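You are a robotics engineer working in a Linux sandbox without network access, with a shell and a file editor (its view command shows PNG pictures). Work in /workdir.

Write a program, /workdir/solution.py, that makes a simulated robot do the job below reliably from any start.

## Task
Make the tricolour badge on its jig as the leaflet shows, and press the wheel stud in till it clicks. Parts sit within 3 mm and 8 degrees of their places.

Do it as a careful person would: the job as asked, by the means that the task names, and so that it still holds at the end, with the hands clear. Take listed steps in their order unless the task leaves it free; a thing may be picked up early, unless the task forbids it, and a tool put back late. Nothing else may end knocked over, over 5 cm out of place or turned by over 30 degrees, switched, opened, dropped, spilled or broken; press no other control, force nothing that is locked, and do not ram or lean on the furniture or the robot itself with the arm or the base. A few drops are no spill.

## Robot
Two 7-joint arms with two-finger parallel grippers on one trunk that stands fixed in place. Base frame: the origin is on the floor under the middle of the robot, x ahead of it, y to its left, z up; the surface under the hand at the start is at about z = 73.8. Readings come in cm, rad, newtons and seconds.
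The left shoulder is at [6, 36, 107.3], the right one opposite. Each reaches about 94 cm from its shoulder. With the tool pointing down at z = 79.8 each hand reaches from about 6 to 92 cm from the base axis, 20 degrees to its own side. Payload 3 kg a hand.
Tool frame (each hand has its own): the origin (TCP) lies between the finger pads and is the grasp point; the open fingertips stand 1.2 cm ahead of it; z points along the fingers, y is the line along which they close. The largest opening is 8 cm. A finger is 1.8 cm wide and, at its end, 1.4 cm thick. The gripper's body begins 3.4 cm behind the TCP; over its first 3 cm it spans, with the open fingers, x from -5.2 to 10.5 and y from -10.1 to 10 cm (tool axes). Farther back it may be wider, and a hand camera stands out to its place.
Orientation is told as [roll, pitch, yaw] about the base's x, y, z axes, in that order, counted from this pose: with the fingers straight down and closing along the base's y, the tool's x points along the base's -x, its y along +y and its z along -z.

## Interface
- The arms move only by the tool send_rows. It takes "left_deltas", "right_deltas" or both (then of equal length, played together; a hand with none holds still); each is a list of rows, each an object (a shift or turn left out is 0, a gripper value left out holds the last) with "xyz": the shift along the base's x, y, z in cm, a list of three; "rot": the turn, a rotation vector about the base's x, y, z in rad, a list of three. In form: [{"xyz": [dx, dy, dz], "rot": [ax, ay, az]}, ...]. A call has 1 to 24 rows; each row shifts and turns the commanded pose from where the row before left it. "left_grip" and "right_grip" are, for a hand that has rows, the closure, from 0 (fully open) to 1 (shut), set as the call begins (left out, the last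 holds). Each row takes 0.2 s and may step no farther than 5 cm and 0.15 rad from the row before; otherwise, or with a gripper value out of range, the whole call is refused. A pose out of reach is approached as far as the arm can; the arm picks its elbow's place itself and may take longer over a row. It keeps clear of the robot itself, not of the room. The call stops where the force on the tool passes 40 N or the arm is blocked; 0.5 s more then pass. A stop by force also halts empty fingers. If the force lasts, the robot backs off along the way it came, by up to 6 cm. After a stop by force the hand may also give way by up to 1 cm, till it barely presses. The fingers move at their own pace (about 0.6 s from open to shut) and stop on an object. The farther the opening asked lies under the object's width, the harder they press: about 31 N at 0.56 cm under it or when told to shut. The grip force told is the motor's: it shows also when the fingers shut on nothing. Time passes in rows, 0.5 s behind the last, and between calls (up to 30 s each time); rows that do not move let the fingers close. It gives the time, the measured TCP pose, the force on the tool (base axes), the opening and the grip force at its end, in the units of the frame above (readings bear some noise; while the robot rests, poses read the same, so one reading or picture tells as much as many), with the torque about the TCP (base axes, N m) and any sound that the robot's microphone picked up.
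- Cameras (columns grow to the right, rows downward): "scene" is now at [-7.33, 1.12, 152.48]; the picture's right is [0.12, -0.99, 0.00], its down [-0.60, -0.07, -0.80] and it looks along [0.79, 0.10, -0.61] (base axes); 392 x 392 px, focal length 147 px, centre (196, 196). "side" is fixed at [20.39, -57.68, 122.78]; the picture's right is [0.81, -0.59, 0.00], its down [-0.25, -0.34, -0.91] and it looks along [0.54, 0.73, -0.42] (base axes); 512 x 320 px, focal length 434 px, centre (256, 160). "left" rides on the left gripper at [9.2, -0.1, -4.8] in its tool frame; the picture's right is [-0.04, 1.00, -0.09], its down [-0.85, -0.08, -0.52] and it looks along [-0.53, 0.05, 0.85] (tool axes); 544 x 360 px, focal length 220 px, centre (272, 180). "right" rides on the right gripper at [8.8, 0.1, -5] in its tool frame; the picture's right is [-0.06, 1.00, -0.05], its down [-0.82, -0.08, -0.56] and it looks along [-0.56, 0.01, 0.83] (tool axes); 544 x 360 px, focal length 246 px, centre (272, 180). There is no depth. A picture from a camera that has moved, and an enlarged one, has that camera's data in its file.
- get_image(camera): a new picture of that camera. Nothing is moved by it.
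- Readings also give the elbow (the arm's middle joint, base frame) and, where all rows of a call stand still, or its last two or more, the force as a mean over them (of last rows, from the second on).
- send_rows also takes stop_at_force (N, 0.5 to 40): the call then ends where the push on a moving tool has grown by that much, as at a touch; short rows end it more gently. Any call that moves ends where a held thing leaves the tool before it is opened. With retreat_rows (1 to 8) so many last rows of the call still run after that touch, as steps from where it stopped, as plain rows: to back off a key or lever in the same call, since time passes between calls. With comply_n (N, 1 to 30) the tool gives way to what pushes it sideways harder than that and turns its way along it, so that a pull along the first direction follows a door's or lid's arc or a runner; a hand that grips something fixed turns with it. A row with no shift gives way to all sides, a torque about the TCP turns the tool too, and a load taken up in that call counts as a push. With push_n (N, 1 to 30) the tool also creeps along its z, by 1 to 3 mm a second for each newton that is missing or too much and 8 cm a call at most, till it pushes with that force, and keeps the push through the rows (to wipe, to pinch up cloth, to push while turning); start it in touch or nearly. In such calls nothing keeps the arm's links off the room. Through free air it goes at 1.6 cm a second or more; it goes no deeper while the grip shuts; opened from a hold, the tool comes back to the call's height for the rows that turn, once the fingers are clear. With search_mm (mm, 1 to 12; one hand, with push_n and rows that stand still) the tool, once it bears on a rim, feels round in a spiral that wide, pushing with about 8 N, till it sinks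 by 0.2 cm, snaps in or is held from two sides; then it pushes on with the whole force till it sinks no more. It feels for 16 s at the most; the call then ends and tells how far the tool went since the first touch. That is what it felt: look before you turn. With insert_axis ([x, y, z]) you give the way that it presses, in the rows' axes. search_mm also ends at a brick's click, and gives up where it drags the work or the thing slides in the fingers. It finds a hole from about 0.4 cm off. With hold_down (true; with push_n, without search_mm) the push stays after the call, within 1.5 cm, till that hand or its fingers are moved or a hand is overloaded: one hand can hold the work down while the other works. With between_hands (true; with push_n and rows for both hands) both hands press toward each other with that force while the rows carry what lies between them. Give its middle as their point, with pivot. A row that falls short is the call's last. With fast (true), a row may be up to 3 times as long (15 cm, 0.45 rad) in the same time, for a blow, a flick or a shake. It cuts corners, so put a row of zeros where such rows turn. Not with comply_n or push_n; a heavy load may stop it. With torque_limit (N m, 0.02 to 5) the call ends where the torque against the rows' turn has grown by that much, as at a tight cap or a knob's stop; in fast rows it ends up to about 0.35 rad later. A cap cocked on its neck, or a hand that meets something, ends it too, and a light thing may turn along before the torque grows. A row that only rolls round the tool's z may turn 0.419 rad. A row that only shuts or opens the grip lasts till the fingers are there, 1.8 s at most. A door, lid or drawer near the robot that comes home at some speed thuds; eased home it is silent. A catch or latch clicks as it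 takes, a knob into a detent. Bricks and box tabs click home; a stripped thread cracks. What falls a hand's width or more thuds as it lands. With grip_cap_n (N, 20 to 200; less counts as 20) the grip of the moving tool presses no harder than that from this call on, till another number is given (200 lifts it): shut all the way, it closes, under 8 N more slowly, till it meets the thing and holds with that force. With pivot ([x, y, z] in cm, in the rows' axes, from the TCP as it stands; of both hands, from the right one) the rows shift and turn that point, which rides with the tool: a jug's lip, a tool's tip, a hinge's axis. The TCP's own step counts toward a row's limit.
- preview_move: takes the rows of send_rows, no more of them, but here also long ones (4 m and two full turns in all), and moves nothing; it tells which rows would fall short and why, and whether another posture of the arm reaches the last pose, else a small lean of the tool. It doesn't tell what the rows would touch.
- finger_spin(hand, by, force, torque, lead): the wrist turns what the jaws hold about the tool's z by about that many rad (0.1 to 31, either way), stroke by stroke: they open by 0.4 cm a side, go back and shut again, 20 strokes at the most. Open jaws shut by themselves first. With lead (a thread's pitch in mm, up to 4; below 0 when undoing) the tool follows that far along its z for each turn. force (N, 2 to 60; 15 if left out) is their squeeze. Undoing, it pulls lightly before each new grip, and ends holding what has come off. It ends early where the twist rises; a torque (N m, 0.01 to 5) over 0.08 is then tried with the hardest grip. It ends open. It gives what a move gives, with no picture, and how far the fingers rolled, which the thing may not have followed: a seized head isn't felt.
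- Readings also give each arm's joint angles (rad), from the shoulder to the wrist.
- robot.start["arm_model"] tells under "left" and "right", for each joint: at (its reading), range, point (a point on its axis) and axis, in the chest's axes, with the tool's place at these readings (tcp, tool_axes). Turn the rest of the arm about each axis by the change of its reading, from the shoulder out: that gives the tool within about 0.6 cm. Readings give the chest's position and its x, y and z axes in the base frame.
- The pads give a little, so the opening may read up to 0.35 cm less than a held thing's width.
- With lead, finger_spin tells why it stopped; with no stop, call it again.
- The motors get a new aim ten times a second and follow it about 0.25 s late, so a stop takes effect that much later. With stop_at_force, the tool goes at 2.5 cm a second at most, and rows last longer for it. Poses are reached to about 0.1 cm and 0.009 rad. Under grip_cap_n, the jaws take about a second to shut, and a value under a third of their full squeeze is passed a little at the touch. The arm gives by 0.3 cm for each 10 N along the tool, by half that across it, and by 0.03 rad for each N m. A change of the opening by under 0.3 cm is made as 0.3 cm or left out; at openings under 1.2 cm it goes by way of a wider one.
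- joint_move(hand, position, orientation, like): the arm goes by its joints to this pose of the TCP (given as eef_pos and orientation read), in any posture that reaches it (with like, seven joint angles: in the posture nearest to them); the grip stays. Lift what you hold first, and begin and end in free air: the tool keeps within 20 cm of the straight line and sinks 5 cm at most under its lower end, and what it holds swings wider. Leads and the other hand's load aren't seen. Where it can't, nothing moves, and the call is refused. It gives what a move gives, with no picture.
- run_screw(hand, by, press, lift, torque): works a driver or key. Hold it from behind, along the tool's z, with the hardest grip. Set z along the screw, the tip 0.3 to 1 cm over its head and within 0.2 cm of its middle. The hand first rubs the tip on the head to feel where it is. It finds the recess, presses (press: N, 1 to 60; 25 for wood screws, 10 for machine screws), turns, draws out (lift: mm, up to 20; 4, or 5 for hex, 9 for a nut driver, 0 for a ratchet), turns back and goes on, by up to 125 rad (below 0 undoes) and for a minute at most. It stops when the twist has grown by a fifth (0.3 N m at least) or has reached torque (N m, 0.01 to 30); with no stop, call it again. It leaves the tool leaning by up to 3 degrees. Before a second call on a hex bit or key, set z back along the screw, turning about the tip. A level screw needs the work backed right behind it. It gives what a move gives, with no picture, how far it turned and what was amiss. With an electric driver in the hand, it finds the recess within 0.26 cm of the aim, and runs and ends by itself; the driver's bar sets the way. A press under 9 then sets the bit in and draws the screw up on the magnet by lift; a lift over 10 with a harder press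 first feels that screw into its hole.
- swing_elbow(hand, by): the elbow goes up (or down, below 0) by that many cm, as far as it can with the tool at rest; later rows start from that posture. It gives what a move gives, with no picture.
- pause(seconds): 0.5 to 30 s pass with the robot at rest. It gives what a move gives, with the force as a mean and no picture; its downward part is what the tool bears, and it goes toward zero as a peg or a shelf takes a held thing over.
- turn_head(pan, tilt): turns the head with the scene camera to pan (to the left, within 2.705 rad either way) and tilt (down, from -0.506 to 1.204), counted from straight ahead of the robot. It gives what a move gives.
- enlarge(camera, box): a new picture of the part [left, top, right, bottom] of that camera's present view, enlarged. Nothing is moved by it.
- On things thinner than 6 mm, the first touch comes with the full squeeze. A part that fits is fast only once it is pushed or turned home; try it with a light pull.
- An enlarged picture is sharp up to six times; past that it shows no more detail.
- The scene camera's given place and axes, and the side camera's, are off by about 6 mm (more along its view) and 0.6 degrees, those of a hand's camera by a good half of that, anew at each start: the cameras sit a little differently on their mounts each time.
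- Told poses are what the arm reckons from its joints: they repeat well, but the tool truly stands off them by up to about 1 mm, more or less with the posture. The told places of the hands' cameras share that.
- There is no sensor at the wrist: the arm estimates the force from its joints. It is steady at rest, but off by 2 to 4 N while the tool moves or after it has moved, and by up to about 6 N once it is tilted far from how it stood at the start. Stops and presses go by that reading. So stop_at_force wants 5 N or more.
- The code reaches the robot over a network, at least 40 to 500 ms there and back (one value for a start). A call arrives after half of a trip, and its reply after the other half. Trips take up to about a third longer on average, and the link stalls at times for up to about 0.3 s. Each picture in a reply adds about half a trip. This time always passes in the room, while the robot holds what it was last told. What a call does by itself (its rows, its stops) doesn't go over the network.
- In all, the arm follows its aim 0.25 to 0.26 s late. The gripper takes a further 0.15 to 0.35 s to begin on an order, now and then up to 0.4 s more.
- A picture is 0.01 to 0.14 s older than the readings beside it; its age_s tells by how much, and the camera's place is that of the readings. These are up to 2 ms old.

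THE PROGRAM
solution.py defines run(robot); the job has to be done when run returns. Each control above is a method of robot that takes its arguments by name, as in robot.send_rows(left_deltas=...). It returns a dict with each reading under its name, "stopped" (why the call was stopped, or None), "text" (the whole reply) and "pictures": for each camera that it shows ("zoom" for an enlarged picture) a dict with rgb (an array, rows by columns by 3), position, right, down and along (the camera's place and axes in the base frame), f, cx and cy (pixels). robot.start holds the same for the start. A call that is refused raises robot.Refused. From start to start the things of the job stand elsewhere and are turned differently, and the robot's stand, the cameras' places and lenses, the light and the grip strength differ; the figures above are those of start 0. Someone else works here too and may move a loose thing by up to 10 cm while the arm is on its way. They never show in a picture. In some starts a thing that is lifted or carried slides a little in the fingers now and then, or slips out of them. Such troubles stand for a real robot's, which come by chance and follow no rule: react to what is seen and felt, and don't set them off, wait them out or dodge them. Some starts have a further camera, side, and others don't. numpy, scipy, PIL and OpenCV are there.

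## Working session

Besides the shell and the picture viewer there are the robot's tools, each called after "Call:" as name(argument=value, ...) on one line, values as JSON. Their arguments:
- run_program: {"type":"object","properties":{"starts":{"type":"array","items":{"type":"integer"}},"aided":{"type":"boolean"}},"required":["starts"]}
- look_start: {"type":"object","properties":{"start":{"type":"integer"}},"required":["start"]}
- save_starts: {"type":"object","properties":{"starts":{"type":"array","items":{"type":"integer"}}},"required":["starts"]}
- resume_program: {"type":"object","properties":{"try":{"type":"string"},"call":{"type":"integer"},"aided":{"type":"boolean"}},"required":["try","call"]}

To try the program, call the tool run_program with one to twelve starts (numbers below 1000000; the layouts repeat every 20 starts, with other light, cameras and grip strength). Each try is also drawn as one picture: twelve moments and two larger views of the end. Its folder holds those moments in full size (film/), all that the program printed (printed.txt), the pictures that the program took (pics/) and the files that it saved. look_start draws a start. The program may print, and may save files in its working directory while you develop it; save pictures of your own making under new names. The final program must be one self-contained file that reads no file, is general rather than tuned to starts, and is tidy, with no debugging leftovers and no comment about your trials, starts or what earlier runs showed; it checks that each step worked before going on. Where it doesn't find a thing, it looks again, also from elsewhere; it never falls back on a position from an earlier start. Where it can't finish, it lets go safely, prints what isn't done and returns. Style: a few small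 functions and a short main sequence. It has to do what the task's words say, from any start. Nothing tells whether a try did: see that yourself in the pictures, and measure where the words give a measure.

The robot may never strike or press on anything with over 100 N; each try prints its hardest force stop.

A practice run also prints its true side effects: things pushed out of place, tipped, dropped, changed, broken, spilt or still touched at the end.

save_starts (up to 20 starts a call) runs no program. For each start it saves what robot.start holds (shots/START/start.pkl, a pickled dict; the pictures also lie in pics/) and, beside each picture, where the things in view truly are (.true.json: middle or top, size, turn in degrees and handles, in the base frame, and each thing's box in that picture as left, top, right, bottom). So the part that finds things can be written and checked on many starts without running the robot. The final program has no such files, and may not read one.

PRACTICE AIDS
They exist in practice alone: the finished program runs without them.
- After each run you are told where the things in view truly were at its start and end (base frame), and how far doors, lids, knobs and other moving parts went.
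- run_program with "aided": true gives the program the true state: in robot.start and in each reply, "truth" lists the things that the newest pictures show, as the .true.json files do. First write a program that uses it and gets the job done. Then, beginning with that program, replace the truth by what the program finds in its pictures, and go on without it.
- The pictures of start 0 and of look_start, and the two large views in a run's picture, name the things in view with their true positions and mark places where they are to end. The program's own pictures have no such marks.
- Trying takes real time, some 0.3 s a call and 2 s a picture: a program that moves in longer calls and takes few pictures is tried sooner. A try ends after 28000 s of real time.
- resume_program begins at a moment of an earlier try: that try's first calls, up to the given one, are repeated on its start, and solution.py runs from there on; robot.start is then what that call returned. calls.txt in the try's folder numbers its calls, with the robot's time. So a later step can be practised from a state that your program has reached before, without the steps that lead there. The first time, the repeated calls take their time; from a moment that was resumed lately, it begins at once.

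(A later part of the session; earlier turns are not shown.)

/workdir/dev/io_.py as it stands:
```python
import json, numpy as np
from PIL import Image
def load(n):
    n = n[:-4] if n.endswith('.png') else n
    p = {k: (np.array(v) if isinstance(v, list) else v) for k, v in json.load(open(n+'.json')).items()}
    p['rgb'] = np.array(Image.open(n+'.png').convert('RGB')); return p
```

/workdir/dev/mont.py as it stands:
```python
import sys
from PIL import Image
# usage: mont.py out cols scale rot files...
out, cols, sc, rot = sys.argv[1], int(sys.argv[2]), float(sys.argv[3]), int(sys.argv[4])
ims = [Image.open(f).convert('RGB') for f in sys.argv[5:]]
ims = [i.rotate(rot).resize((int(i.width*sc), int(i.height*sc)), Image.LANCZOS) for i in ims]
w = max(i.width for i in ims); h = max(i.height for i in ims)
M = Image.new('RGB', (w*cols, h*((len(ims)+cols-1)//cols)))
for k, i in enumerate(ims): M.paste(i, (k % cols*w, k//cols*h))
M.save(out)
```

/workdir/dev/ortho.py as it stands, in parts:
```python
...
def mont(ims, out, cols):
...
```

Call:
run_program(starts=[20,21,22,23,24,25,26,27,28,29], aided=true)

```text
start 20: the program ran to its end; ended at 44 s after 41 calls; force stops 0; side effects: none; picture: runs/005_start20/film.png
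truly, at the start (base frame, cm): badge back middle [79.6, 25.0, 76.8], turned -149.0 degrees; badge tail middle [66.9, 29.0, 76.7], turned -111.0 degrees; badge tail middle [66.0, 24.6, 76.7], turned -99.0 degrees; badge tail middle [68.0, 34.0, 76.7], turned -100.0 degrees; pleated fan middle [66.0, -5.9, 76.9], turned -81.0 degrees; pleated fan middle [72.7, -4.9, 76.9], turned -81.0 degrees; pleated fan middle [79.4, -3.8, 76.9], turned -81.0 degrees; large rosette middle [65.4, -20.0, 76.3], turned 54.0 degrees; small rosette middle [78.7, -12.2, 76.3], turned -122.0 degrees; wheel stud middle [85.5, -17.9, 76.0], turned -17.0 degrees; rosette board middle [73.6, -9.6, 76.6], turned -81.0 degrees; badge jig middle [71.7, 9.8, 76.9], turned -90.0 degrees; tail board middle [71.0, 28.7, 75.7], turned -99.0 degrees
truly, at the end (base frame, cm): badge back middle [79.6, 25.0, 76.8], turned -149.0 degrees; badge tail middle [66.9, 29.0, 76.7], turned -111.0 degrees; badge tail middle [66.0, 24.6, 76.7], turned -99.0 degrees; badge tail middle [68.0, 34.0, 76.7], turned -100.0 degrees; pleated fan middle [66.0, -5.9, 76.9], turned -81.0 degrees; pleated fan middle [72.7, -4.9, 76.9], turned -81.0 degrees; pleated fan middle [79.4, -3.8, 76.9], turned -81.0 degrees; large rosette middle [65.4, -20.0, 76.3], turned 54.0 degrees; small rosette middle [78.7, -12.2, 76.3], turned -122.0 degrees; wheel stud middle [85.5, -17.9, 76.0], turned -17.0 degrees; tail board middle [71.0, 28.7, 75.7], turned -99.0 degrees

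start 21: the program ran to its end; ended at 41 s after 41 calls; force stops 0; side effects: none; picture: runs/005_start21/film.png
truly, at the start (base frame, cm): badge back middle [75.0, 15.2, 76.5], turned -134.0 degrees; badge tail middle [59.7, 17.3, 76.6], turned -98.0 degrees; badge tail middle [61.0, 22.5, 76.6], turned -93.0 degrees; badge tail middle [60.8, 27.1, 76.6], turned 75.0 degrees; pleated fan middle [58.0, -11.2, 76.8], turned -96.0 degrees; pleated fan middle [64.8, -11.8, 76.8], turned -96.0 degrees; pleated fan middle [71.5, -12.5, 76.8], turned -96.0 degrees; large rosette middle [53.5, -23.9, 76.1], turned -59.0 degrees; small rosette middle [65.4, -21.6, 76.6], turned 120.0 degrees; wheel stud middle [70.0, -28.0, 75.4], turned 159.0 degrees; rosette board middle [64.4, -16.6, 76.5], turned -96.0 degrees; tail board middle [65.1, 21.4, 75.5], turned -97.0 degrees; badge jig middle [64.0, 3.0, 76.8], turned -103.0 degrees; white t-shirt middle [66.6, -54.8, 78.5], its own corners (two of the hem, then the upper outer ends) [[67.0, -48.6, 75.2], [67.0, -54.9, 75.2], [56.9, -58.0, 75.1], [74.7, -50.5, 75.1]], the middle of its top edge [65.6, -63.8, 75.4], 19% lying open; laundry tray middle [66.0, -54.6, 77.4], turned -94.0 degrees
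truly, at the end (base frame, cm): badge back middle [75.0, 15.2, 76.5], turned -134.0 degrees; badge tail middle [59.7, 17.3, 76.6], turned -98.0 degrees; badge tail middle [61.0, 22.5, 76.6], turned -93.0 degrees; badge tail middle [60.8, 27.1, 76.6], turned 75.0 degrees; pleated fan middle [58.0, -11.2, 76.8], turned -96.0 degrees; pleated fan middle [64.8, -11.8, 76.8], turned -96.0 degrees; pleated fan middle [71.5, -12.5, 76.8], turned -96.0 degrees; large rosette middle [53.5, -23.9, 76.1], turned -59.0 degrees; small rosette middle [65.4, -21.6, 76.6], turned 120.0 degrees; wheel stud middle [70.0, -28.0, 75.4], turned 159.0 degrees; white t-shirt middle [66.6, -54.8, 78.5], its own corners (two of the hem, then the upper outer ends) [[67.0, -48.6, 75.2], [67.0, -54.9, 75.2], [56.9, -58.0, 75.1], [74.7, -50.5, 75.1]], the middle of its top edge [65.6, -63.8, 75.4], 19% lying open; laundry tray middle [66.0, -54.6, 77.4], turned -94.0 degrees; tail board middle [65.1, 21.4, 75.5], turned -97.0 degrees; rosette board middle [64.4, -16.6, 76.5], turned -96.0 degrees

start 22: the program ran to its end; ended at 38 s after 41 calls; force stops 0; side effects: none; picture: runs/005_start22/film.png
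truly, at the start (base frame, cm): badge back middle [83.3, 26.1, 74.4], turned -84.0 degrees; badge tail middle [67.1, 12.0, 75.3], turned 97.0 degrees; badge tail middle [67.0, 21.8, 75.3], turned -92.0 degrees; badge tail middle [67.0, 16.9, 75.3], turned -81.0 degrees; pleated fan middle [66.6, -15.8, 75.5], turned -96.0 degrees; pleated fan middle [73.4, -16.5, 75.5], turned -96.0 degrees; pleated fan middle [80.1, -17.3, 75.5], turned -136.0 degrees; large rosette middle [62.2, -29.3, 74.9], turned -127.0 degrees; small rosette middle [73.9, -26.2, 75.3], turned -96.0 degrees; wheel stud middle [62.2, -18.7, 74.5], turned -147.0 degrees; tail board middle [71.7, 16.9, 74.2], turned -90.0 degrees; rosette board middle [73.0, -21.3, 75.2], turned -96.0 degrees; badge jig middle [70.7, -0.5, 75.5], turned -96.0 degrees
truly, at the end (base frame, cm): badge back middle [83.3, 26.1, 74.4], turned -84.0 degrees; badge tail middle [67.1, 12.0, 75.3], turned 97.0 degrees; badge tail middle [67.0, 21.8, 75.3], turned -92.0 degrees; badge tail middle [67.0, 16.9, 75.3], turned -81.0 degrees; pleated fan middle [66.6, -15.8, 75.5], turned -96.0 degrees; pleated fan middle [73.4, -16.5, 75.5], turned -96.0 degrees; pleated fan middle [80.1, -17.3, 75.5], turned -136.0 degrees; large rosette middle [62.2, -29.3, 74.9], turned -127.0 degrees; small rosette middle [73.9, -26.2, 75.3], turned -96.0 degrees; wheel stud middle [62.2, -18.7, 74.5], turned -147.0 degrees

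start 23: the program ran to its end; ended at 35 s after 41 calls; force stops 0; side effects: none; picture: runs/005_start23/film.png
truly, at the start (base frame, cm): badge back middle [75.9, 8.9, 75.8], turned 59.0 degrees; badge tail middle [62.9, 13.7, 76.0], turned -99.0 degrees; badge tail middle [63.2, 19.0, 76.0], turned -88.0 degrees; badge tail middle [63.2, 9.2, 76.0], turned -91.0 degrees; pleated fan middle [57.4, -20.5, 76.2], turned -94.0 degrees; pleated fan middle [64.2, -21.0, 76.2], turned -94.0 degrees; pleated fan middle [70.9, -21.5, 76.2], turned -94.0 degrees; large rosette middle [55.1, -33.9, 75.6], turned 35.0 degrees; small rosette middle [69.6, -33.4, 75.6], turned -92.0 degrees; wheel stud middle [75.9, -33.2, 74.9], turned -154.0 degrees; rosette board middle [64.0, -25.8, 75.9], turned -94.0 degrees; tail board middle [67.6, 14.0, 75.0], turned -91.0 degrees; badge jig middle [66.0, -6.6, 76.2], turned -93.0 degrees
truly, at the end (base frame, cm): badge back middle [75.9, 8.9, 75.8], turned 59.0 degrees; badge tail middle [62.9, 13.7, 76.0], turned -99.0 degrees; badge tail middle [63.2, 19.0, 76.0], turned -88.0 degrees; badge tail middle [63.2, 9.2, 76.0], turned -91.0 degrees; pleated fan middle [57.4, -20.5, 76.2], turned -94.0 degrees; pleated fan middle [64.2, -21.0, 76.2], turned -94.0 degrees; pleated fan middle [70.9, -21.5, 76.2], turned -94.0 degrees; large rosette middle [55.1, -33.9, 75.6], turned 35.0 degrees; small rosette middle [69.6, -33.4, 75.6], turned -92.0 degrees; wheel stud middle [75.9, -33.2, 74.9], turned -154.0 degrees; rosette board middle [64.0, -25.8, 75.9], turned -94.0 degrees; white t-shirt middle [68.5, -61.0, 77.9], its own corners (two of the hem, then the upper outer ends) [[68.7, -54.8, 74.6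], [68.9, -61.2, 74.6], [58.9, -64.6, 74.6], [76.4, -56.4, 74.6]], the middle of its top edge [67.8, -70.1, 74.8], 19% lying open

start 24: the program ran to its end; ended at 42 s after 41 calls; force stops 0; side effects: none; picture: runs/005_start24/film.png
truly, at the start (base frame, cm): badge back middle [75.9, 34.5, 76.5], turned 42.0 degrees; badge tail middle [61.9, 25.2, 76.8], turned -83.0 degrees; badge tail middle [64.3, 35.1, 76.8], turned -105.0 degrees; badge tail middle [63.0, 29.6, 76.8], turned -109.0 degrees; pleated fan middle [62.4, -8.4, 77.0], turned -74.0 degrees; pleated fan middle [68.9, -6.5, 77.0], turned -74.0 degrees; pleated fan middle [75.5, -4.7, 77.0], turned -74.0 degrees; large rosette middle [58.9, -20.2, 75.5], turned 84.0 degrees; small rosette middle [70.1, -17.7, 76.4], turned -23.0 degrees; wheel stud middle [80.3, -19.6, 76.0], turned 162.0 degrees; tail board middle [67.3, 29.3, 75.7], turned -100.0 degrees; rosette board middle [70.4, -11.1, 76.7], turned -74.0 degrees; badge jig middle [67.3, 8.7, 77.0], turned -83.0 degrees; flag middle [73.1, 62.9, 76.7], its own corners [[70.8, 55.1, 75.3], [67.1, 64.6, 74.9], [67.2, 71.1, 74.9], [82.9, 60.1, 75.0]], 36% lying open
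truly, at the end (base frame, cm): badge back middle [75.9, 34.5, 76.5], turned 42.0 degrees; badge tail middle [61.9, 25.2, 76.8], turned -83.0 degrees; badge tail middle [64.3, 35.1, 76.8], turned -105.0 degrees; badge tail middle [63.0, 29.6, 76.8], turned -109.0 degrees; pleated fan middle [62.4, -8.4, 77.0], turned -74.0 degrees; pleated fan middle [68.9, -6.5, 77.0], turned -74.0 degrees; pleated fan middle [75.5, -4.7, 77.0], turned -74.0 degrees; large rosette middle [58.9, -20.2, 75.5], turned 84.0 degrees; small rosette middle [70.1, -17.7, 76.4], turned -23.0 degrees; wheel stud middle [80.3, -19.6, 76.0], turned 162.0 degrees; tail board middle [67.3, 29.3, 75.7], turned -100.0 degrees; white t-shirt middle [76.7, -46.3, 78.7], its own corners (two of the hem, then the upper outer ends) [[76.3, -40.1, 75.4], [77.1, -46.4, 75.4], [67.6, -50.8, 75.3], [84.2, -41.0, 75.3]], the middle of its top edge [76.9, -55.4, 75.6], 19% lying open

start 25: the program ran to its end; ended at 43 s after 41 calls; force stops 0; side effects: none; picture: runs/005_start25/film.png
truly, at the start (base frame, cm): badge back middle [71.9, 15.3, 74.7], turned -101.0 degrees; badge tail middle [57.6, 25.4, 75.0], turned -92.0 degrees; badge tail middle [58.6, 15.8, 75.0], turned -87.0 degrees; badge tail middle [58.5, 20.7, 75.0], turned -86.0 degrees; pleated fan middle [52.2, -11.5, 75.2], turned -110.0 degrees; pleated fan middle [59.0, -11.5, 75.2], turned -120.0 degrees; pleated fan middle [65.8, -11.5, 75.2], turned -113.0 degrees; large rosette middle [52.8, -24.7, 74.7], turned 97.0 degrees; small rosette middle [62.2, -27.4, 73.8], turned -177.0 degrees; wheel stud middle [68.4, -23.2, 75.1], turned 127.0 degrees; rosette board middle [59.2, -16.3, 74.9], turned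 -90.0 degrees; tail board middle [62.6, 20.9, 73.9], turned -87.0 degrees; badge jig middle [62.2, 2.9, 75.2], turned -89.0 degrees; white t-shirt middle [65.2, -53.3, 76.9], its own corners (two of the hem, then the upper outer ends) [[65.3, -47.1, 73.6], [65.6, -53.4, 73.6], [55.7, -57.1, 73.6], [73.1, -48.5, 73.6]], the middle of its top edge [64.7, -62.3, 73.8], 19% lying open; laundry tray middle [64.6, -53.2, 75.8], turned -91.0 degrees; badge leaflet middle [89.4, 5.4, 86.3], turned -89.0 degrees
truly, at the end (base frame, cm): badge back middle [71.9, 15.3, 74.7], turned -101.0 degrees; badge tail middle [57.6, 25.4, 75.0], turned -92.0 degrees; badge tail middle [58.6, 15.8, 75.0], turned -87.0 degrees; badge tail middle [58.5, 20.7, 75.0], turned -86.0 degrees; pleated fan middle [52.2, -11.5, 75.2], turned -110.0 degrees; pleated fan middle [59.0, -11.5, 75.2], turned -120.0 degrees; pleated fan middle [65.8, -11.5, 75.2], turned -113.0 degrees; large rosette middle [52.8, -24.7, 74.7], turned 97.0 degrees; small rosette middle [62.2, -27.4, 73.8], turned -177.0 degrees; wheel stud middle [68.4, -23.2, 75.1], turned 127.0 degrees; white t-shirt middle [65.2, -53.3, 76.9], its own corners (two of the hem, then the upper outer ends) [[65.3, -47.1, 73.6], [65.6, -53.4, 73.6], [55.7, -57.1, 73.6], [73.1, -48.5, 73.6]], the middle of its top edge [64.7, -62.3, 73.8], 19% lying open; laundry tray middle [64.6, -53.2, 75.8], turned -91.0 degrees; tail board middle [62.6, 20.9, 73.9], turned -87.0 degrees; rosette board middle [59.2, -16.3, 74.9], turned -90.0 degrees

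start 26: the program ran to its end; ended at 57 s after 41 calls; force stops 0; side effects: none; picture: runs/005_start26/film.png
truly, at the start (base frame, cm): badge back middle [74.8, 22.0, 76.5], turned 77.0 degrees; badge tail middle [63.6, 16.1, 76.5], turned -78.0 degrees; badge tail middle [65.1, 11.6, 76.5], turned 85.0 degrees; badge tail middle [62.3, 21.3, 76.5], turned 105.0 degrees; pleated fan middle [64.1, -17.5, 76.7], turned -102.0 degrees; pleated fan middle [70.7, -18.9, 76.7], turned -137.0 degrees; pleated fan middle [77.4, -20.2, 76.7], turned -102.0 degrees; large rosette middle [76.7, -34.0, 76.0], turned -167.0 degrees; small rosette middle [65.7, -26.0, 76.2], turned 165.0 degrees; wheel stud middle [82.2, -20.2, 75.7], turned 37.0 degrees; rosette board middle [69.9, -23.6, 76.4], turned -102.0 degrees; tail board middle [67.9, 17.0, 75.4], turned -78.0 degrees; badge jig middle [69.0, -4.1, 76.7], turned -107.0 degrees; flag middle [74.5, 50.4, 76.4], its own corners [[72.2, 42.7, 75.0], [68.5, 52.1, 74.6], [68.5, 58.6, 74.6], [84.3, 47.8, 74.7]], 36% lying open; white t-shirt middle [79.3, -58.7, 78.4], its own corners (two of the hem, then the upper outer ends) [[78.8, -52.5, 75.1], [79.7, -58.8, 75.1], [70.2, -63.3, 75.0], [86.7, -53.3, 75.0]], the middle of its top edge [79.6, -67.8, 75.3], 19% lying open; laundry tray middle [78.7, -58.7, 77.3], turned -86.0 degrees
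truly, at the end (base frame, cm): badge back middle [74.8, 22.0, 76.5], turned 77.0 degrees; badge tail middle [63.6, 16.1, 76.5], turned -78.0 degrees; badge tail middle [65.1, 11.6, 76.5], turned 85.0 degrees; badge tail middle [62.3, 21.3, 76.5], turned 105.0 degrees; pleated fan middle [64.1, -17.5, 76.7], turned -102.0 degrees; pleated fan middle [70.7, -18.9, 76.7], turned -137.0 degrees; pleated fan middle [77.4, -20.2, 76.7], turned -102.0 degrees; large rosette middle [76.7, -34.0, 76.0], turned -167.0 degrees; small rosette middle [65.7, -26.0, 76.2], turned 165.0 degrees; wheel stud middle [82.2, -20.2, 75.7], turned 37.0 degrees; rosette board middle [69.9, -23.6, 76.4], turned -102.0 degrees

start 27: the program ran to its end; ended at 36 s after 41 calls; force stops 0; side effects: none; picture: runs/005_start27/film.png
truly, at the start (base frame, cm): badge back middle [74.2, 24.4, 75.0], turned 96.0 degrees; badge tail middle [60.8, 23.9, 75.4], turned 68.0 degrees; badge tail middle [60.2, 19.3, 75.4], turned 64.0 degrees; badge tail middle [59.8, 14.0, 75.4], turned -94.0 degrees; pleated fan middle [49.8, -18.0, 75.6], turned -82.0 degrees; pleated fan middle [56.5, -17.2, 75.6], turned -82.0 degrees; pleated fan middle [63.1, -16.0, 75.6], turned -29.0 degrees; large rosette middle [48.4, -28.0, 75.2], turned 23.0 degrees; small rosette middle [58.5, -30.4, 75.0], turned -145.0 degrees; wheel stud middle [69.5, -26.1, 75.6], turned 24.0 degrees; tail board middle [64.4, 18.5, 74.4], turned -99.0 degrees; rosette board middle [57.3, -21.9, 75.3], turned -83.0 degrees; badge jig middle [63.1, -0.2, 75.6], turned -95.0 degrees; white t-shirt middle [60.8, -57.0, 77.3], its own corners (two of the hem, then the upper outer ends) [[61.4, -50.8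, 74.0], [61.2, -57.2, 74.0], [51.0, -59.9, 74.0], [69.0, -53.0, 74.0]], the middle of its top edge [59.5, -66.0, 74.2], 19% lying open; badge leaflet middle [87.8, -13.1, 86.7], turned -91.0 degrees; laundry tray middle [60.2, -56.8, 76.2], turned -96.0 degrees
truly, at the end (base frame, cm): badge back middle [74.2, 24.4, 75.0], turned 96.0 degrees; badge tail middle [60.8, 23.9, 75.4], turned 68.0 degrees; badge tail middle [60.2, 19.3, 75.4], turned 64.0 degrees; badge tail middle [59.8, 14.0, 75.4], turned -94.0 degrees; pleated fan middle [49.8, -18.0, 75.6], turned -82.0 degrees; pleated fan middle [56.5, -17.2, 75.6], turned -82.0 degrees; pleated fan middle [63.1, -16.0, 75.6], turned -29.0 degrees; large rosette middle [48.4, -28.0, 75.2], turned 23.0 degrees; small rosette middle [58.5, -30.4, 75.0], turned -145.0 degrees; wheel stud middle [69.5, -26.1, 75.6], turned 24.0 degrees; white t-shirt middle [60.8, -57.0, 77.3], its own corners (two of the hem, then the upper outer ends) [[61.4, -50.8, 74.0], [61.2, -57.2, 74.0], [51.0, -59.9, 74.0], [69.0, -53.0, 74.0]], the middle of its top edge [59.5, -66.0, 74.2], 19% lying open; rosette board middle [57.3, -21.9, 75.3], turned -83.0 degrees; laundry tray middle [60.2, -56.8, 76.2], turned -96.0 degrees; tail board middle [64.4, 18.5, 74.4], turned -99.0 degrees

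start 28: the program ran to its end; ended at 49 s after 41 calls; force stops 0; side effects: none; picture: runs/005_start28/film.png
truly, at the start (base frame, cm): badge back middle [83.3, 22.0, 75.7], turned 93.0 degrees; badge tail middle [63.9, 27.1, 76.9], turned -102.0 degrees; badge tail middle [65.8, 36.2, 76.9], turned -106.0 degrees; badge tail middle [65.2, 31.3, 76.9], turned -98.0 degrees; pleated fan middle [65.6, -5.4, 77.1], turned -105.0 degrees; pleated fan middle [72.1, -7.1, 77.1], turned -105.0 degrees; pleated fan middle [78.7, -8.9, 77.1], turned -105.0 degrees; large rosette middle [61.0, -12.4, 76.6], turned -110.0 degrees; small rosette middle [72.1, -19.1, 76.6], turned -37.0 degrees; wheel stud middle [86.5, -6.6, 75.8], turned -110.0 degrees; rosette board middle [71.1, -11.8, 76.8], turned -105.0 degrees; tail board middle [69.0, 30.3, 75.9], turned -104.0 degrees; badge jig middle [73.4, 10.1, 77.1], turned -105.0 degrees; white t-shirt middle [77.7, -45.4, 78.8], its own corners (two of the hem, then the upper outer ends) [[77.4, -39.2, 75.5], [78.1, -45.5, 75.5], [68.4, -49.7, 75.5], [85.2, -40.2, 75.5]], the middle of its top edge [77.7, -54.5, 75.7], 19% lying open; laundry tray middle [77.1, -45.3, 77.7], turned -88.0 degrees
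truly, at the end (base frame, cm): badge back middle [83.3, 22.0, 75.7], turned 93.0 degrees; badge tail middle [63.9, 27.1, 76.9], turned -102.0 degrees; badge tail middle [65.8, 36.2, 76.9], turned -106.0 degrees; badge tail middle [65.2, 31.3, 76.9], turned -98.0 degrees; pleated fan middle [65.6, -5.4, 77.1], turned -105.0 degrees; pleated fan middle [72.1, -7.1, 77.1], turned -105.0 degrees; pleated fan middle [78.7, -8.9, 77.1], turned -105.0 degrees; large rosette middle [61.0, -12.4, 76.6], turned -110.0 degrees; small rosette middle [72.1, -19.1, 76.6], turned -37.0 degrees; wheel stud middle [86.5, -6.6, 75.8], turned -110.0 degrees; tail board middle [69.0, 30.3, 75.9], turned -104.0 degrees; white t-shirt middle [77.7, -45.4, 78.8], its own corners (two of the hem, then the upper outer ends) [[77.4, -39.2, 75.5], [78.1, -45.5, 75.5], [68.4, -49.7, 75.5], [85.2, -40.2, 75.5]], the middle of its top edge [77.7, -54.5, 75.7], 19% lying open

start 29: the program ran to its end; ended at 48 s after 41 calls; force stops 0; side effects: none; picture: runs/005_start29/film.png
truly, at the start (base frame, cm): badge back middle [80.3, 10.7, 75.3], turned 58.0 degrees; badge tail middle [69.9, 17.7, 75.6], turned -95.0 degrees; badge tail middle [69.8, 22.6, 75.6], turned 102.0 degrees; badge tail middle [69.0, 13.2, 75.6], turned 71.0 degrees; pleated fan middle [62.2, -15.1, 75.8], turned -102.0 degrees; pleated fan middle [68.9, -16.4, 75.8], turned -66.0 degrees; pleated fan middle [75.5, -17.9, 75.8], turned -102.0 degrees; large rosette middle [58.7, -30.2, 74.4], turned -122.0 degrees; small rosette middle [68.4, -26.2, 75.6], turned -102.0 degrees; wheel stud middle [75.1, -25.1, 75.7], turned -166.0 degrees; badge jig middle [69.8, -1.8, 75.8], turned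 -96.0 degrees; tail board middle [74.2, 17.3, 74.5], turned -95.0 degrees; rosette board middle [68.0, -21.2, 75.5], turned -102.0 degrees
truly, at the end (base frame, cm): badge back middle [80.3, 10.7, 75.3], turned 58.0 degrees; badge tail middle [69.9, 17.7, 75.6], turned -95.0 degrees; badge tail middle [69.8, 22.6, 75.6], turned 102.0 degrees; badge tail middle [69.0, 13.2, 75.6], turned 71.0 degrees; pleated fan middle [62.2, -15.1, 75.8], turned -102.0 degrees; pleated fan middle [68.9, -16.4, 75.8], turned -66.0 degrees; pleated fan middle [75.5, -17.9, 75.8], turned -102.0 degrees; large rosette middle [58.7, -30.2, 74.4], turned -122.0 degrees; small rosette middle [68.4, -26.2, 75.6], turned -102.0 degrees; wheel stud middle [75.1, -25.1, 75.7], turned -166.0 degrees; white t-shirt middle [69.3, -58.1, 77.5], its own corners (two of the hem, then the upper outer ends) [[69.9, -52.0, 74.2], [69.7, -58.3, 74.2], [59.6, -61.1, 74.2], [77.5, -54.1, 74.2]], the middle of its top edge [68.1, -67.1, 74.4], 19% lying open; rosette board middle [68.0, -21.2, 75.5], turned -102.0 degrees
```

```bash
cd /workdir && ls runs && python dev/mont.py /tmp/a.png 4 0.9 180 runs/005_start2?/wide_*.png
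```

```text
002_start2
003_start2
004_start2
005_start20
005_start21
005_start22
005_start23
005_start24
005_start25
005_start26
005_start27
005_start28
005_start29
```

View /tmp/a.png

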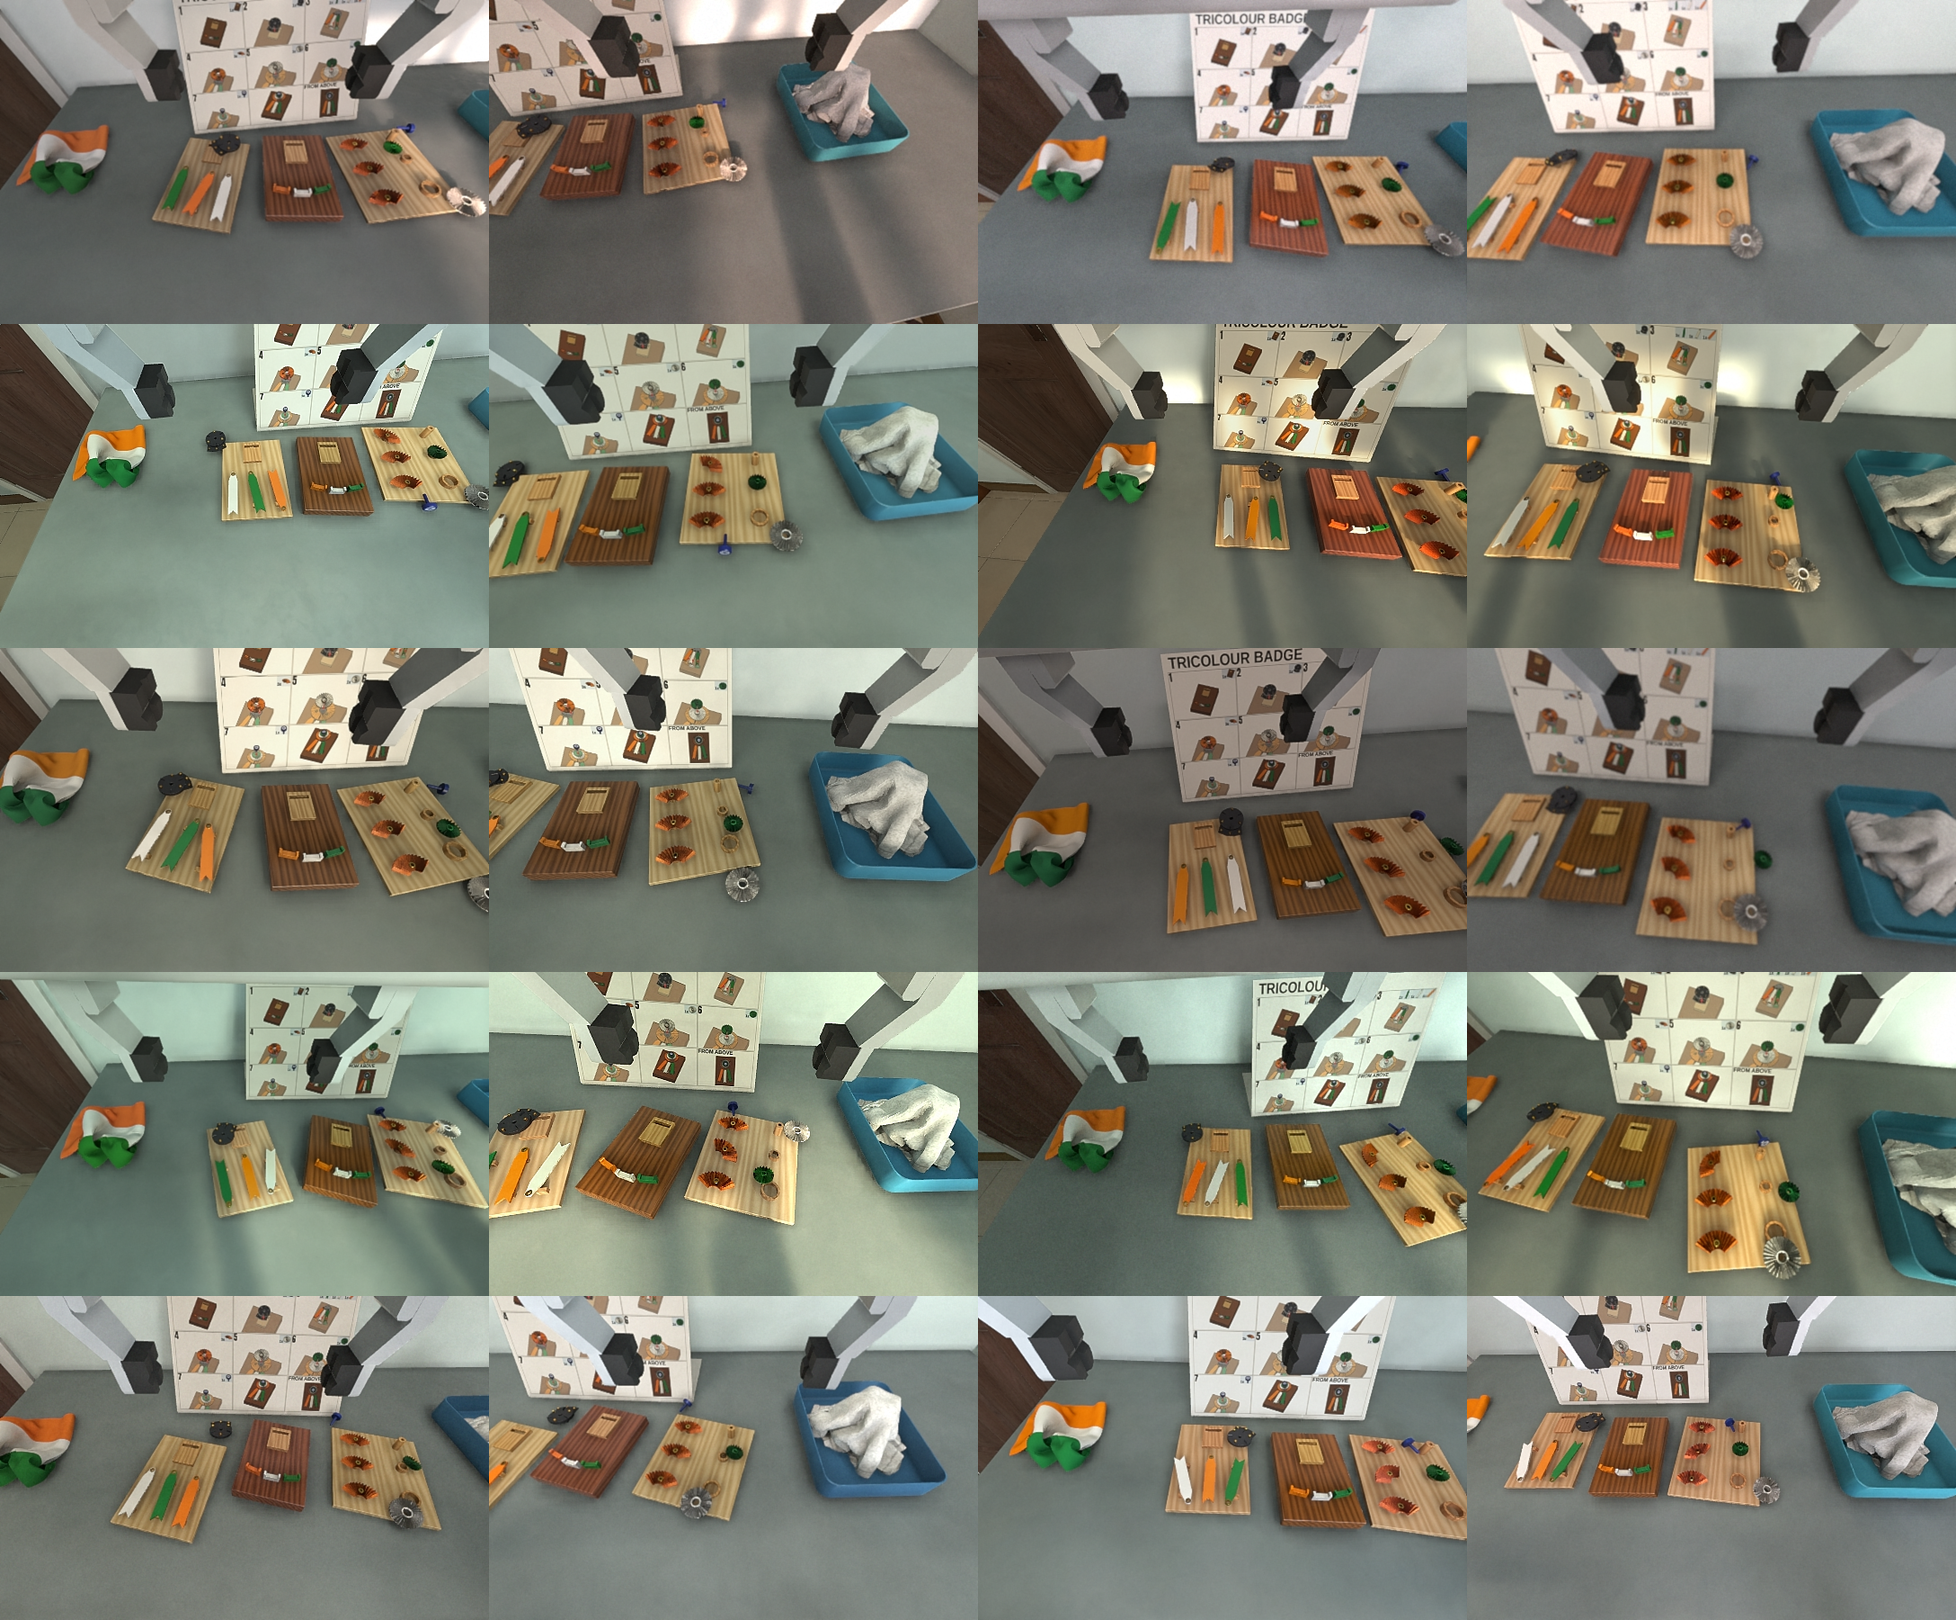

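```bash
cd /workdir && cat > dev/data.py <<'EOF'
import json, glob, numpy as np
from io_ import load
def items(name, kind, runs='runs/005_start*'):
    for d in sorted(glob.glob(runs)):
        T = json.load(open(d+'/truth.json'))['truth']
        for k, t in enumerate(T):
            if t['name'] == name: yield d, t, f'{d}/{kind}_{k:02d}.png'
EOF
cd /workdir && python - <<'EOF'
import sys, os; sys.path.insert(0,'dev')
from data import *
fs = [f for n in ('large rosette','badge back','wheel stud') for k in ('far','near') for d,t,f in items(n,k)]
os.system('python dev/mont.py /tmp/a.png 10 0.36 180 '+' '.join(fs))
fs = [f for n in ('pleated fan','badge tail') for k in ('near',) for d,t,f in items(n,k)] + [f for d,t,f in items('small rosette','near')] + sorted(glob.glob('runs/005*/fingers_left.png'))
os.system('python dev/mont.py /tmp/b.png 10 0.36 180 '+' '.join(fs))
EOF
```

```text
(no output)
```

View /tmp/a.png

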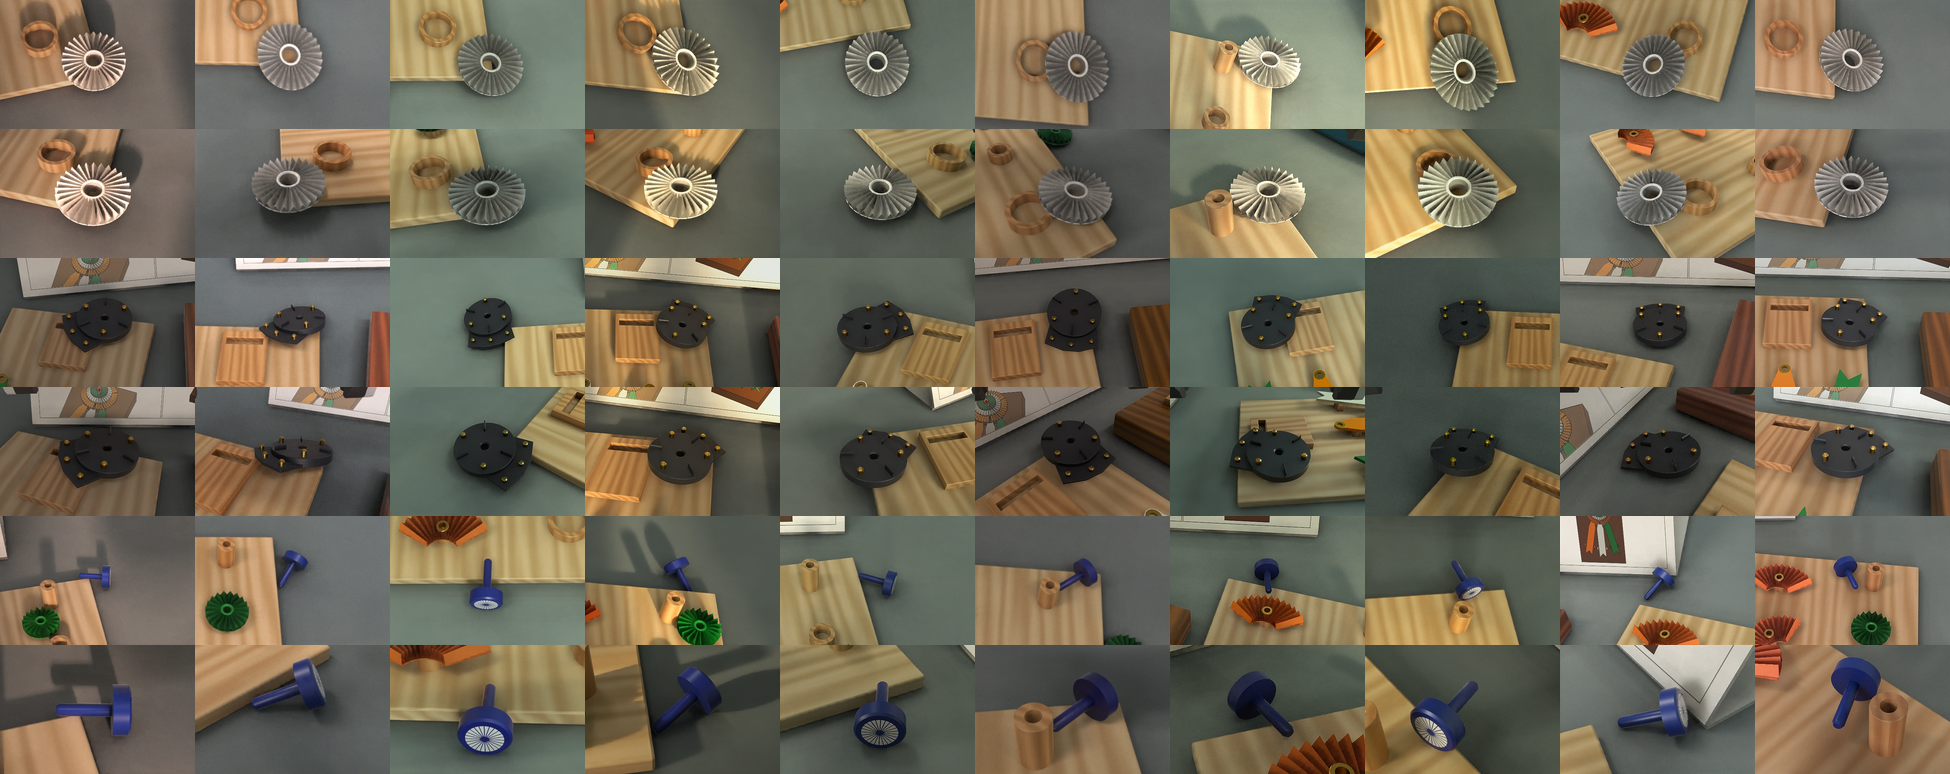

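View /tmp/b.png

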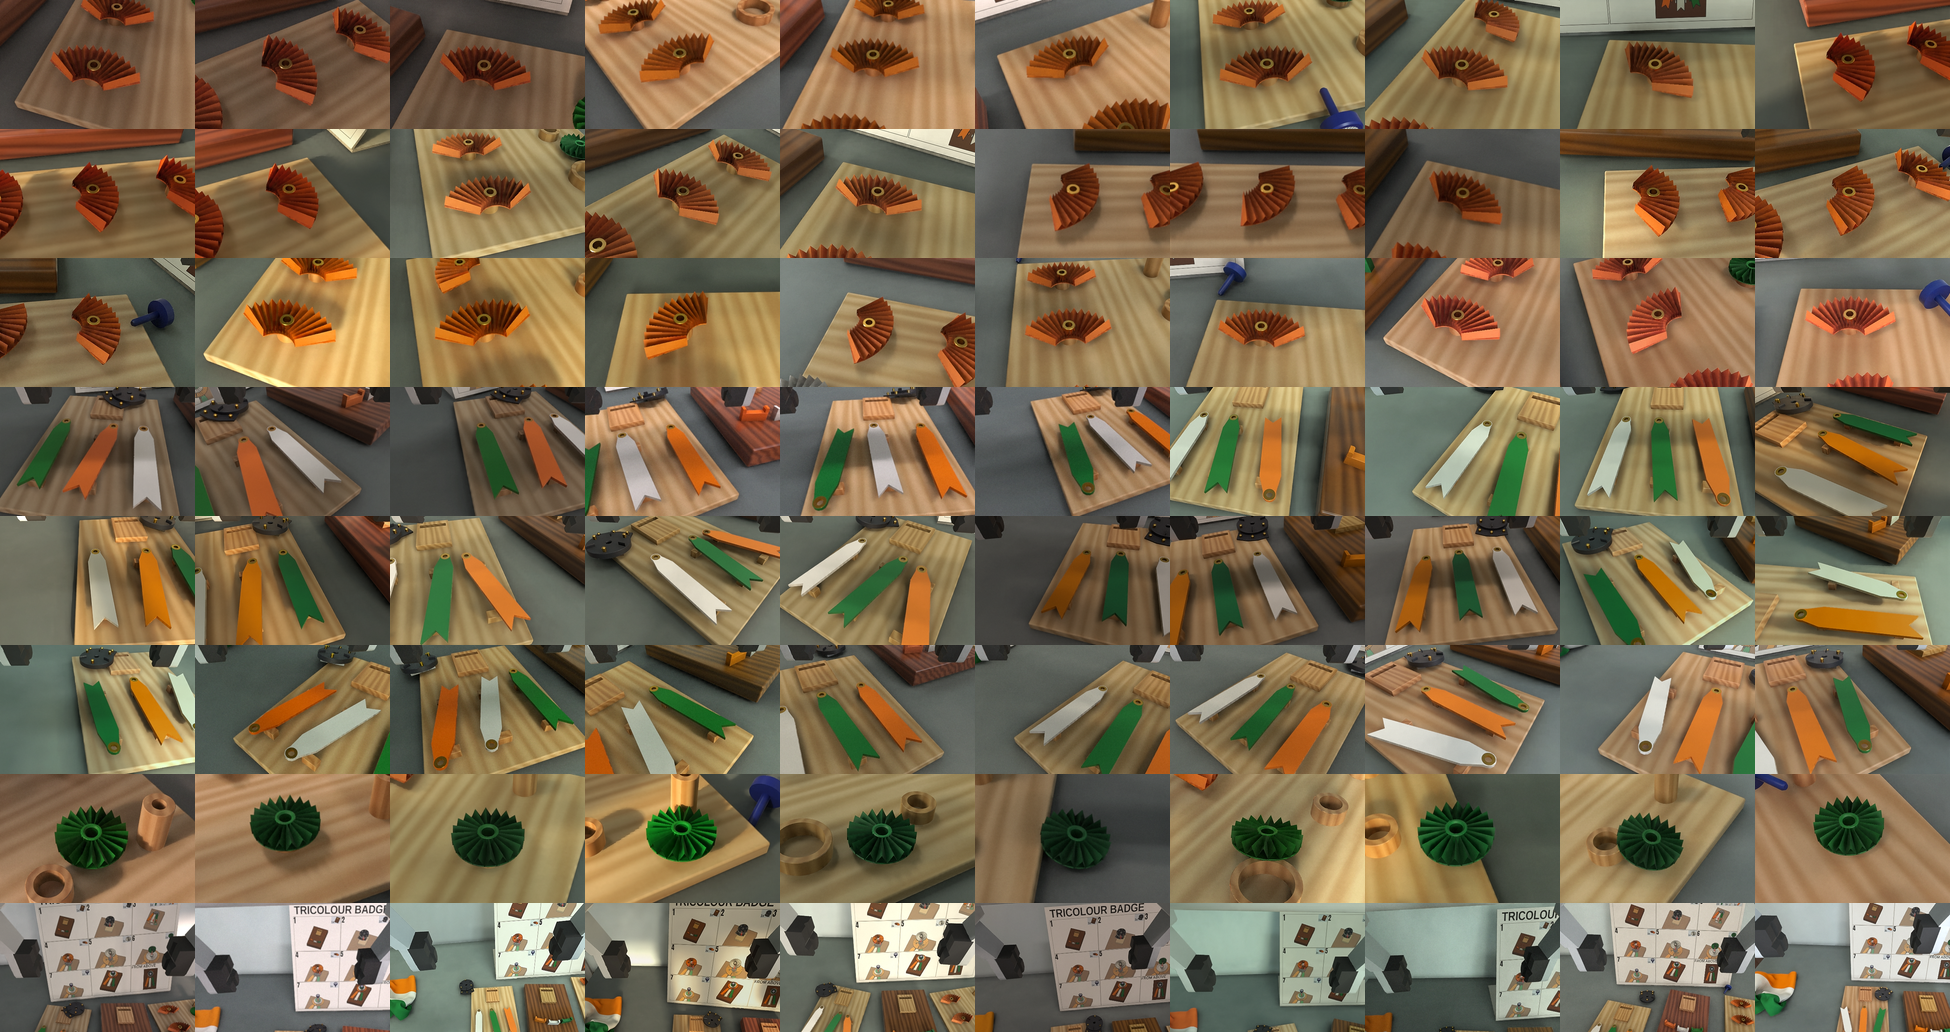

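```bash
cd /workdir && python - <<'EOF'
import json, glob, pickle, numpy as np
for k in range(20):
    T = {}
    for f in glob.glob(f'shots/{k}/pics/*.true.json'):
        for t in json.load(open(f))['things']: T[t['name']] = t
    if 'badge leaflet' in T: print(k, {a: T['badge leaflet'][a] for a in ('centre','size','yaw','tilt','foot_top_z')}, T['badge jig']['centre'])
for d in sorted(glob.glob('runs/005*')):
    for t in json.load(open(d+'/truth.json'))['truth']:
        if 'leaflet' in t['name']: print(d, t)
st = pickle.load(open('shots/2/start.pkl','rb'))
print(st['arm_model']['right']); print([j['range'] for j in st['arm_model']['left']['joints']] if 'joints' in st['arm_model']['left'] else '')
print(st.keys())
EOF
t=runs/003_start2; python dev/mont.py /tmp/a.png 3 1 180 $t/tail_1.png $t/tail_2.png $t/holder_1.png $t/holder_2.png runs/005_start26/near_02.png runs/005_start28/near_09.png $t/fing_0w.png $t/fing_1w.png $t/fing_2w.png
```

```text
2 {'centre': [96.0, -6.3, 87.2], 'size': [42.0, 19.3, 26.5], 'yaw': -90.0, 'tilt': 0, 'foot_top_z': [73.9, 100.4]} [70.7, -0.5, 76.0]
3 {'centre': [92.2, 2.3, 86.8], 'size': [42.0, 19.3, 26.5], 'yaw': -96.0, 'tilt': 0, 'foot_top_z': [73.5, 100.1]} [66.0, -6.6, 75.7]
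5 {'centre': [89.4, 5.4, 87.2], 'size': [42.0, 19.3, 26.5], 'yaw': -89.0, 'tilt': 0, 'foot_top_z': [73.9, 100.4]} [62.2, 2.9, 76.1]
10 {'centre': [91.3, -2.4, 87.0], 'size': [42.0, 19.3, 26.5], 'yaw': -88.0, 'tilt': 0, 'foot_top_z': [73.7, 100.3]} [68.1, 8.7, 75.9]
14 {'centre': [92.1, -5.4, 86.3], 'size': [42.0, 19.3, 26.5], 'yaw': -88.0, 'tilt': 0, 'foot_top_z': [73.1, 99.6]} [66.9, -1.0, 75.2]
16 {'centre': [85.8, 7.6, 87.4], 'size': [42.0, 19.3, 26.5], 'yaw': -91.0, 'tilt': 0, 'foot_top_z': [74.1, 100.7]} [62.7, 1.5, 76.3]
18 {'centre': [85.3, -6.1, 87.2], 'size': [42.0, 19.3, 26.5], 'yaw': -85.0, 'tilt': 0, 'foot_top_z': [73.9, 100.5]} [59.5, 0.8, 76.1]
runs/005_start25 {'name': 'badge leaflet', 'centre': [89.4, 5.4, 86.3], 'size': [42.0, 19.3, 26.5], 'yaw': -89.0, 'tilt': 0, 'foot_top_z': [73.0, 99.6]}
runs/005_start27 {'name': 'badge leaflet', 'centre': [87.8, -13.1, 86.7], 'size': [42.0, 19.3, 26.5], 'yaw': -91.0, 'tilt': 0, 'foot_top_z': [73.5, 100.0]}
{'at': [0.09791, 0.09529, 0.05655, 2.18533, -0.00681, 0.86062, 0.15882], 'range': [[-2.86234, 2.86234], [-1.72788, 1.72788], [-2.86234, 2.86234], [0.10472, 3.03687], [-2.86234, 2.86234], [-0.57596, 3.12414], [-3.64774, 2.07694]], 'point': [[6.0, -36.0, 0.0], [6.0, -36.0, 0.0], [8.99, -35.71, 31.46], [17.11, -34.44, 30.67], [51.19, -29.04, 11.91], [51.19, -29.04, 11.91], [59.88, -27.65, 1.21]], 'axis': [[0.0, 0.0, 1.0], [-0.0977, 0.9952, 0.0], [0.0948, 0.0093, 0.9955], [-0.1536, 0.9881, 0.0054], [0.749, 0.1199, -0.6516], [-0.158, 0.9874, 0.0002], [0.0004, 0.0003, -1.0]], 'slides': [False, False, False, False, False, False, False], 'tcp': [59.89, -27.65, -8.79], 'tool_axes': [[-1.0, 0.0002, -0.0004], [0.0002, 1.0, 0.0003], [0.0004, 0.0003, -1.0]]}

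dict_keys(['stopped', 'text', 'time', 'left_eef_pos', 'left_orientation', 'left_ft_force', 'left_ft_torque', 'left_finger_gap', 'left_grasp_force', 'left_joint angles', 'left_elbow', 'right_eef_pos', 'right_orientation', 'right_ft_force', 'right_ft_torque', 'right_finger_gap', 'right_grasp_force', 'right_joint angles', 'right_elbow', 'chest position', 'chest axes', 'head pan, tilt', 'pictures', 'arm_model'])
```

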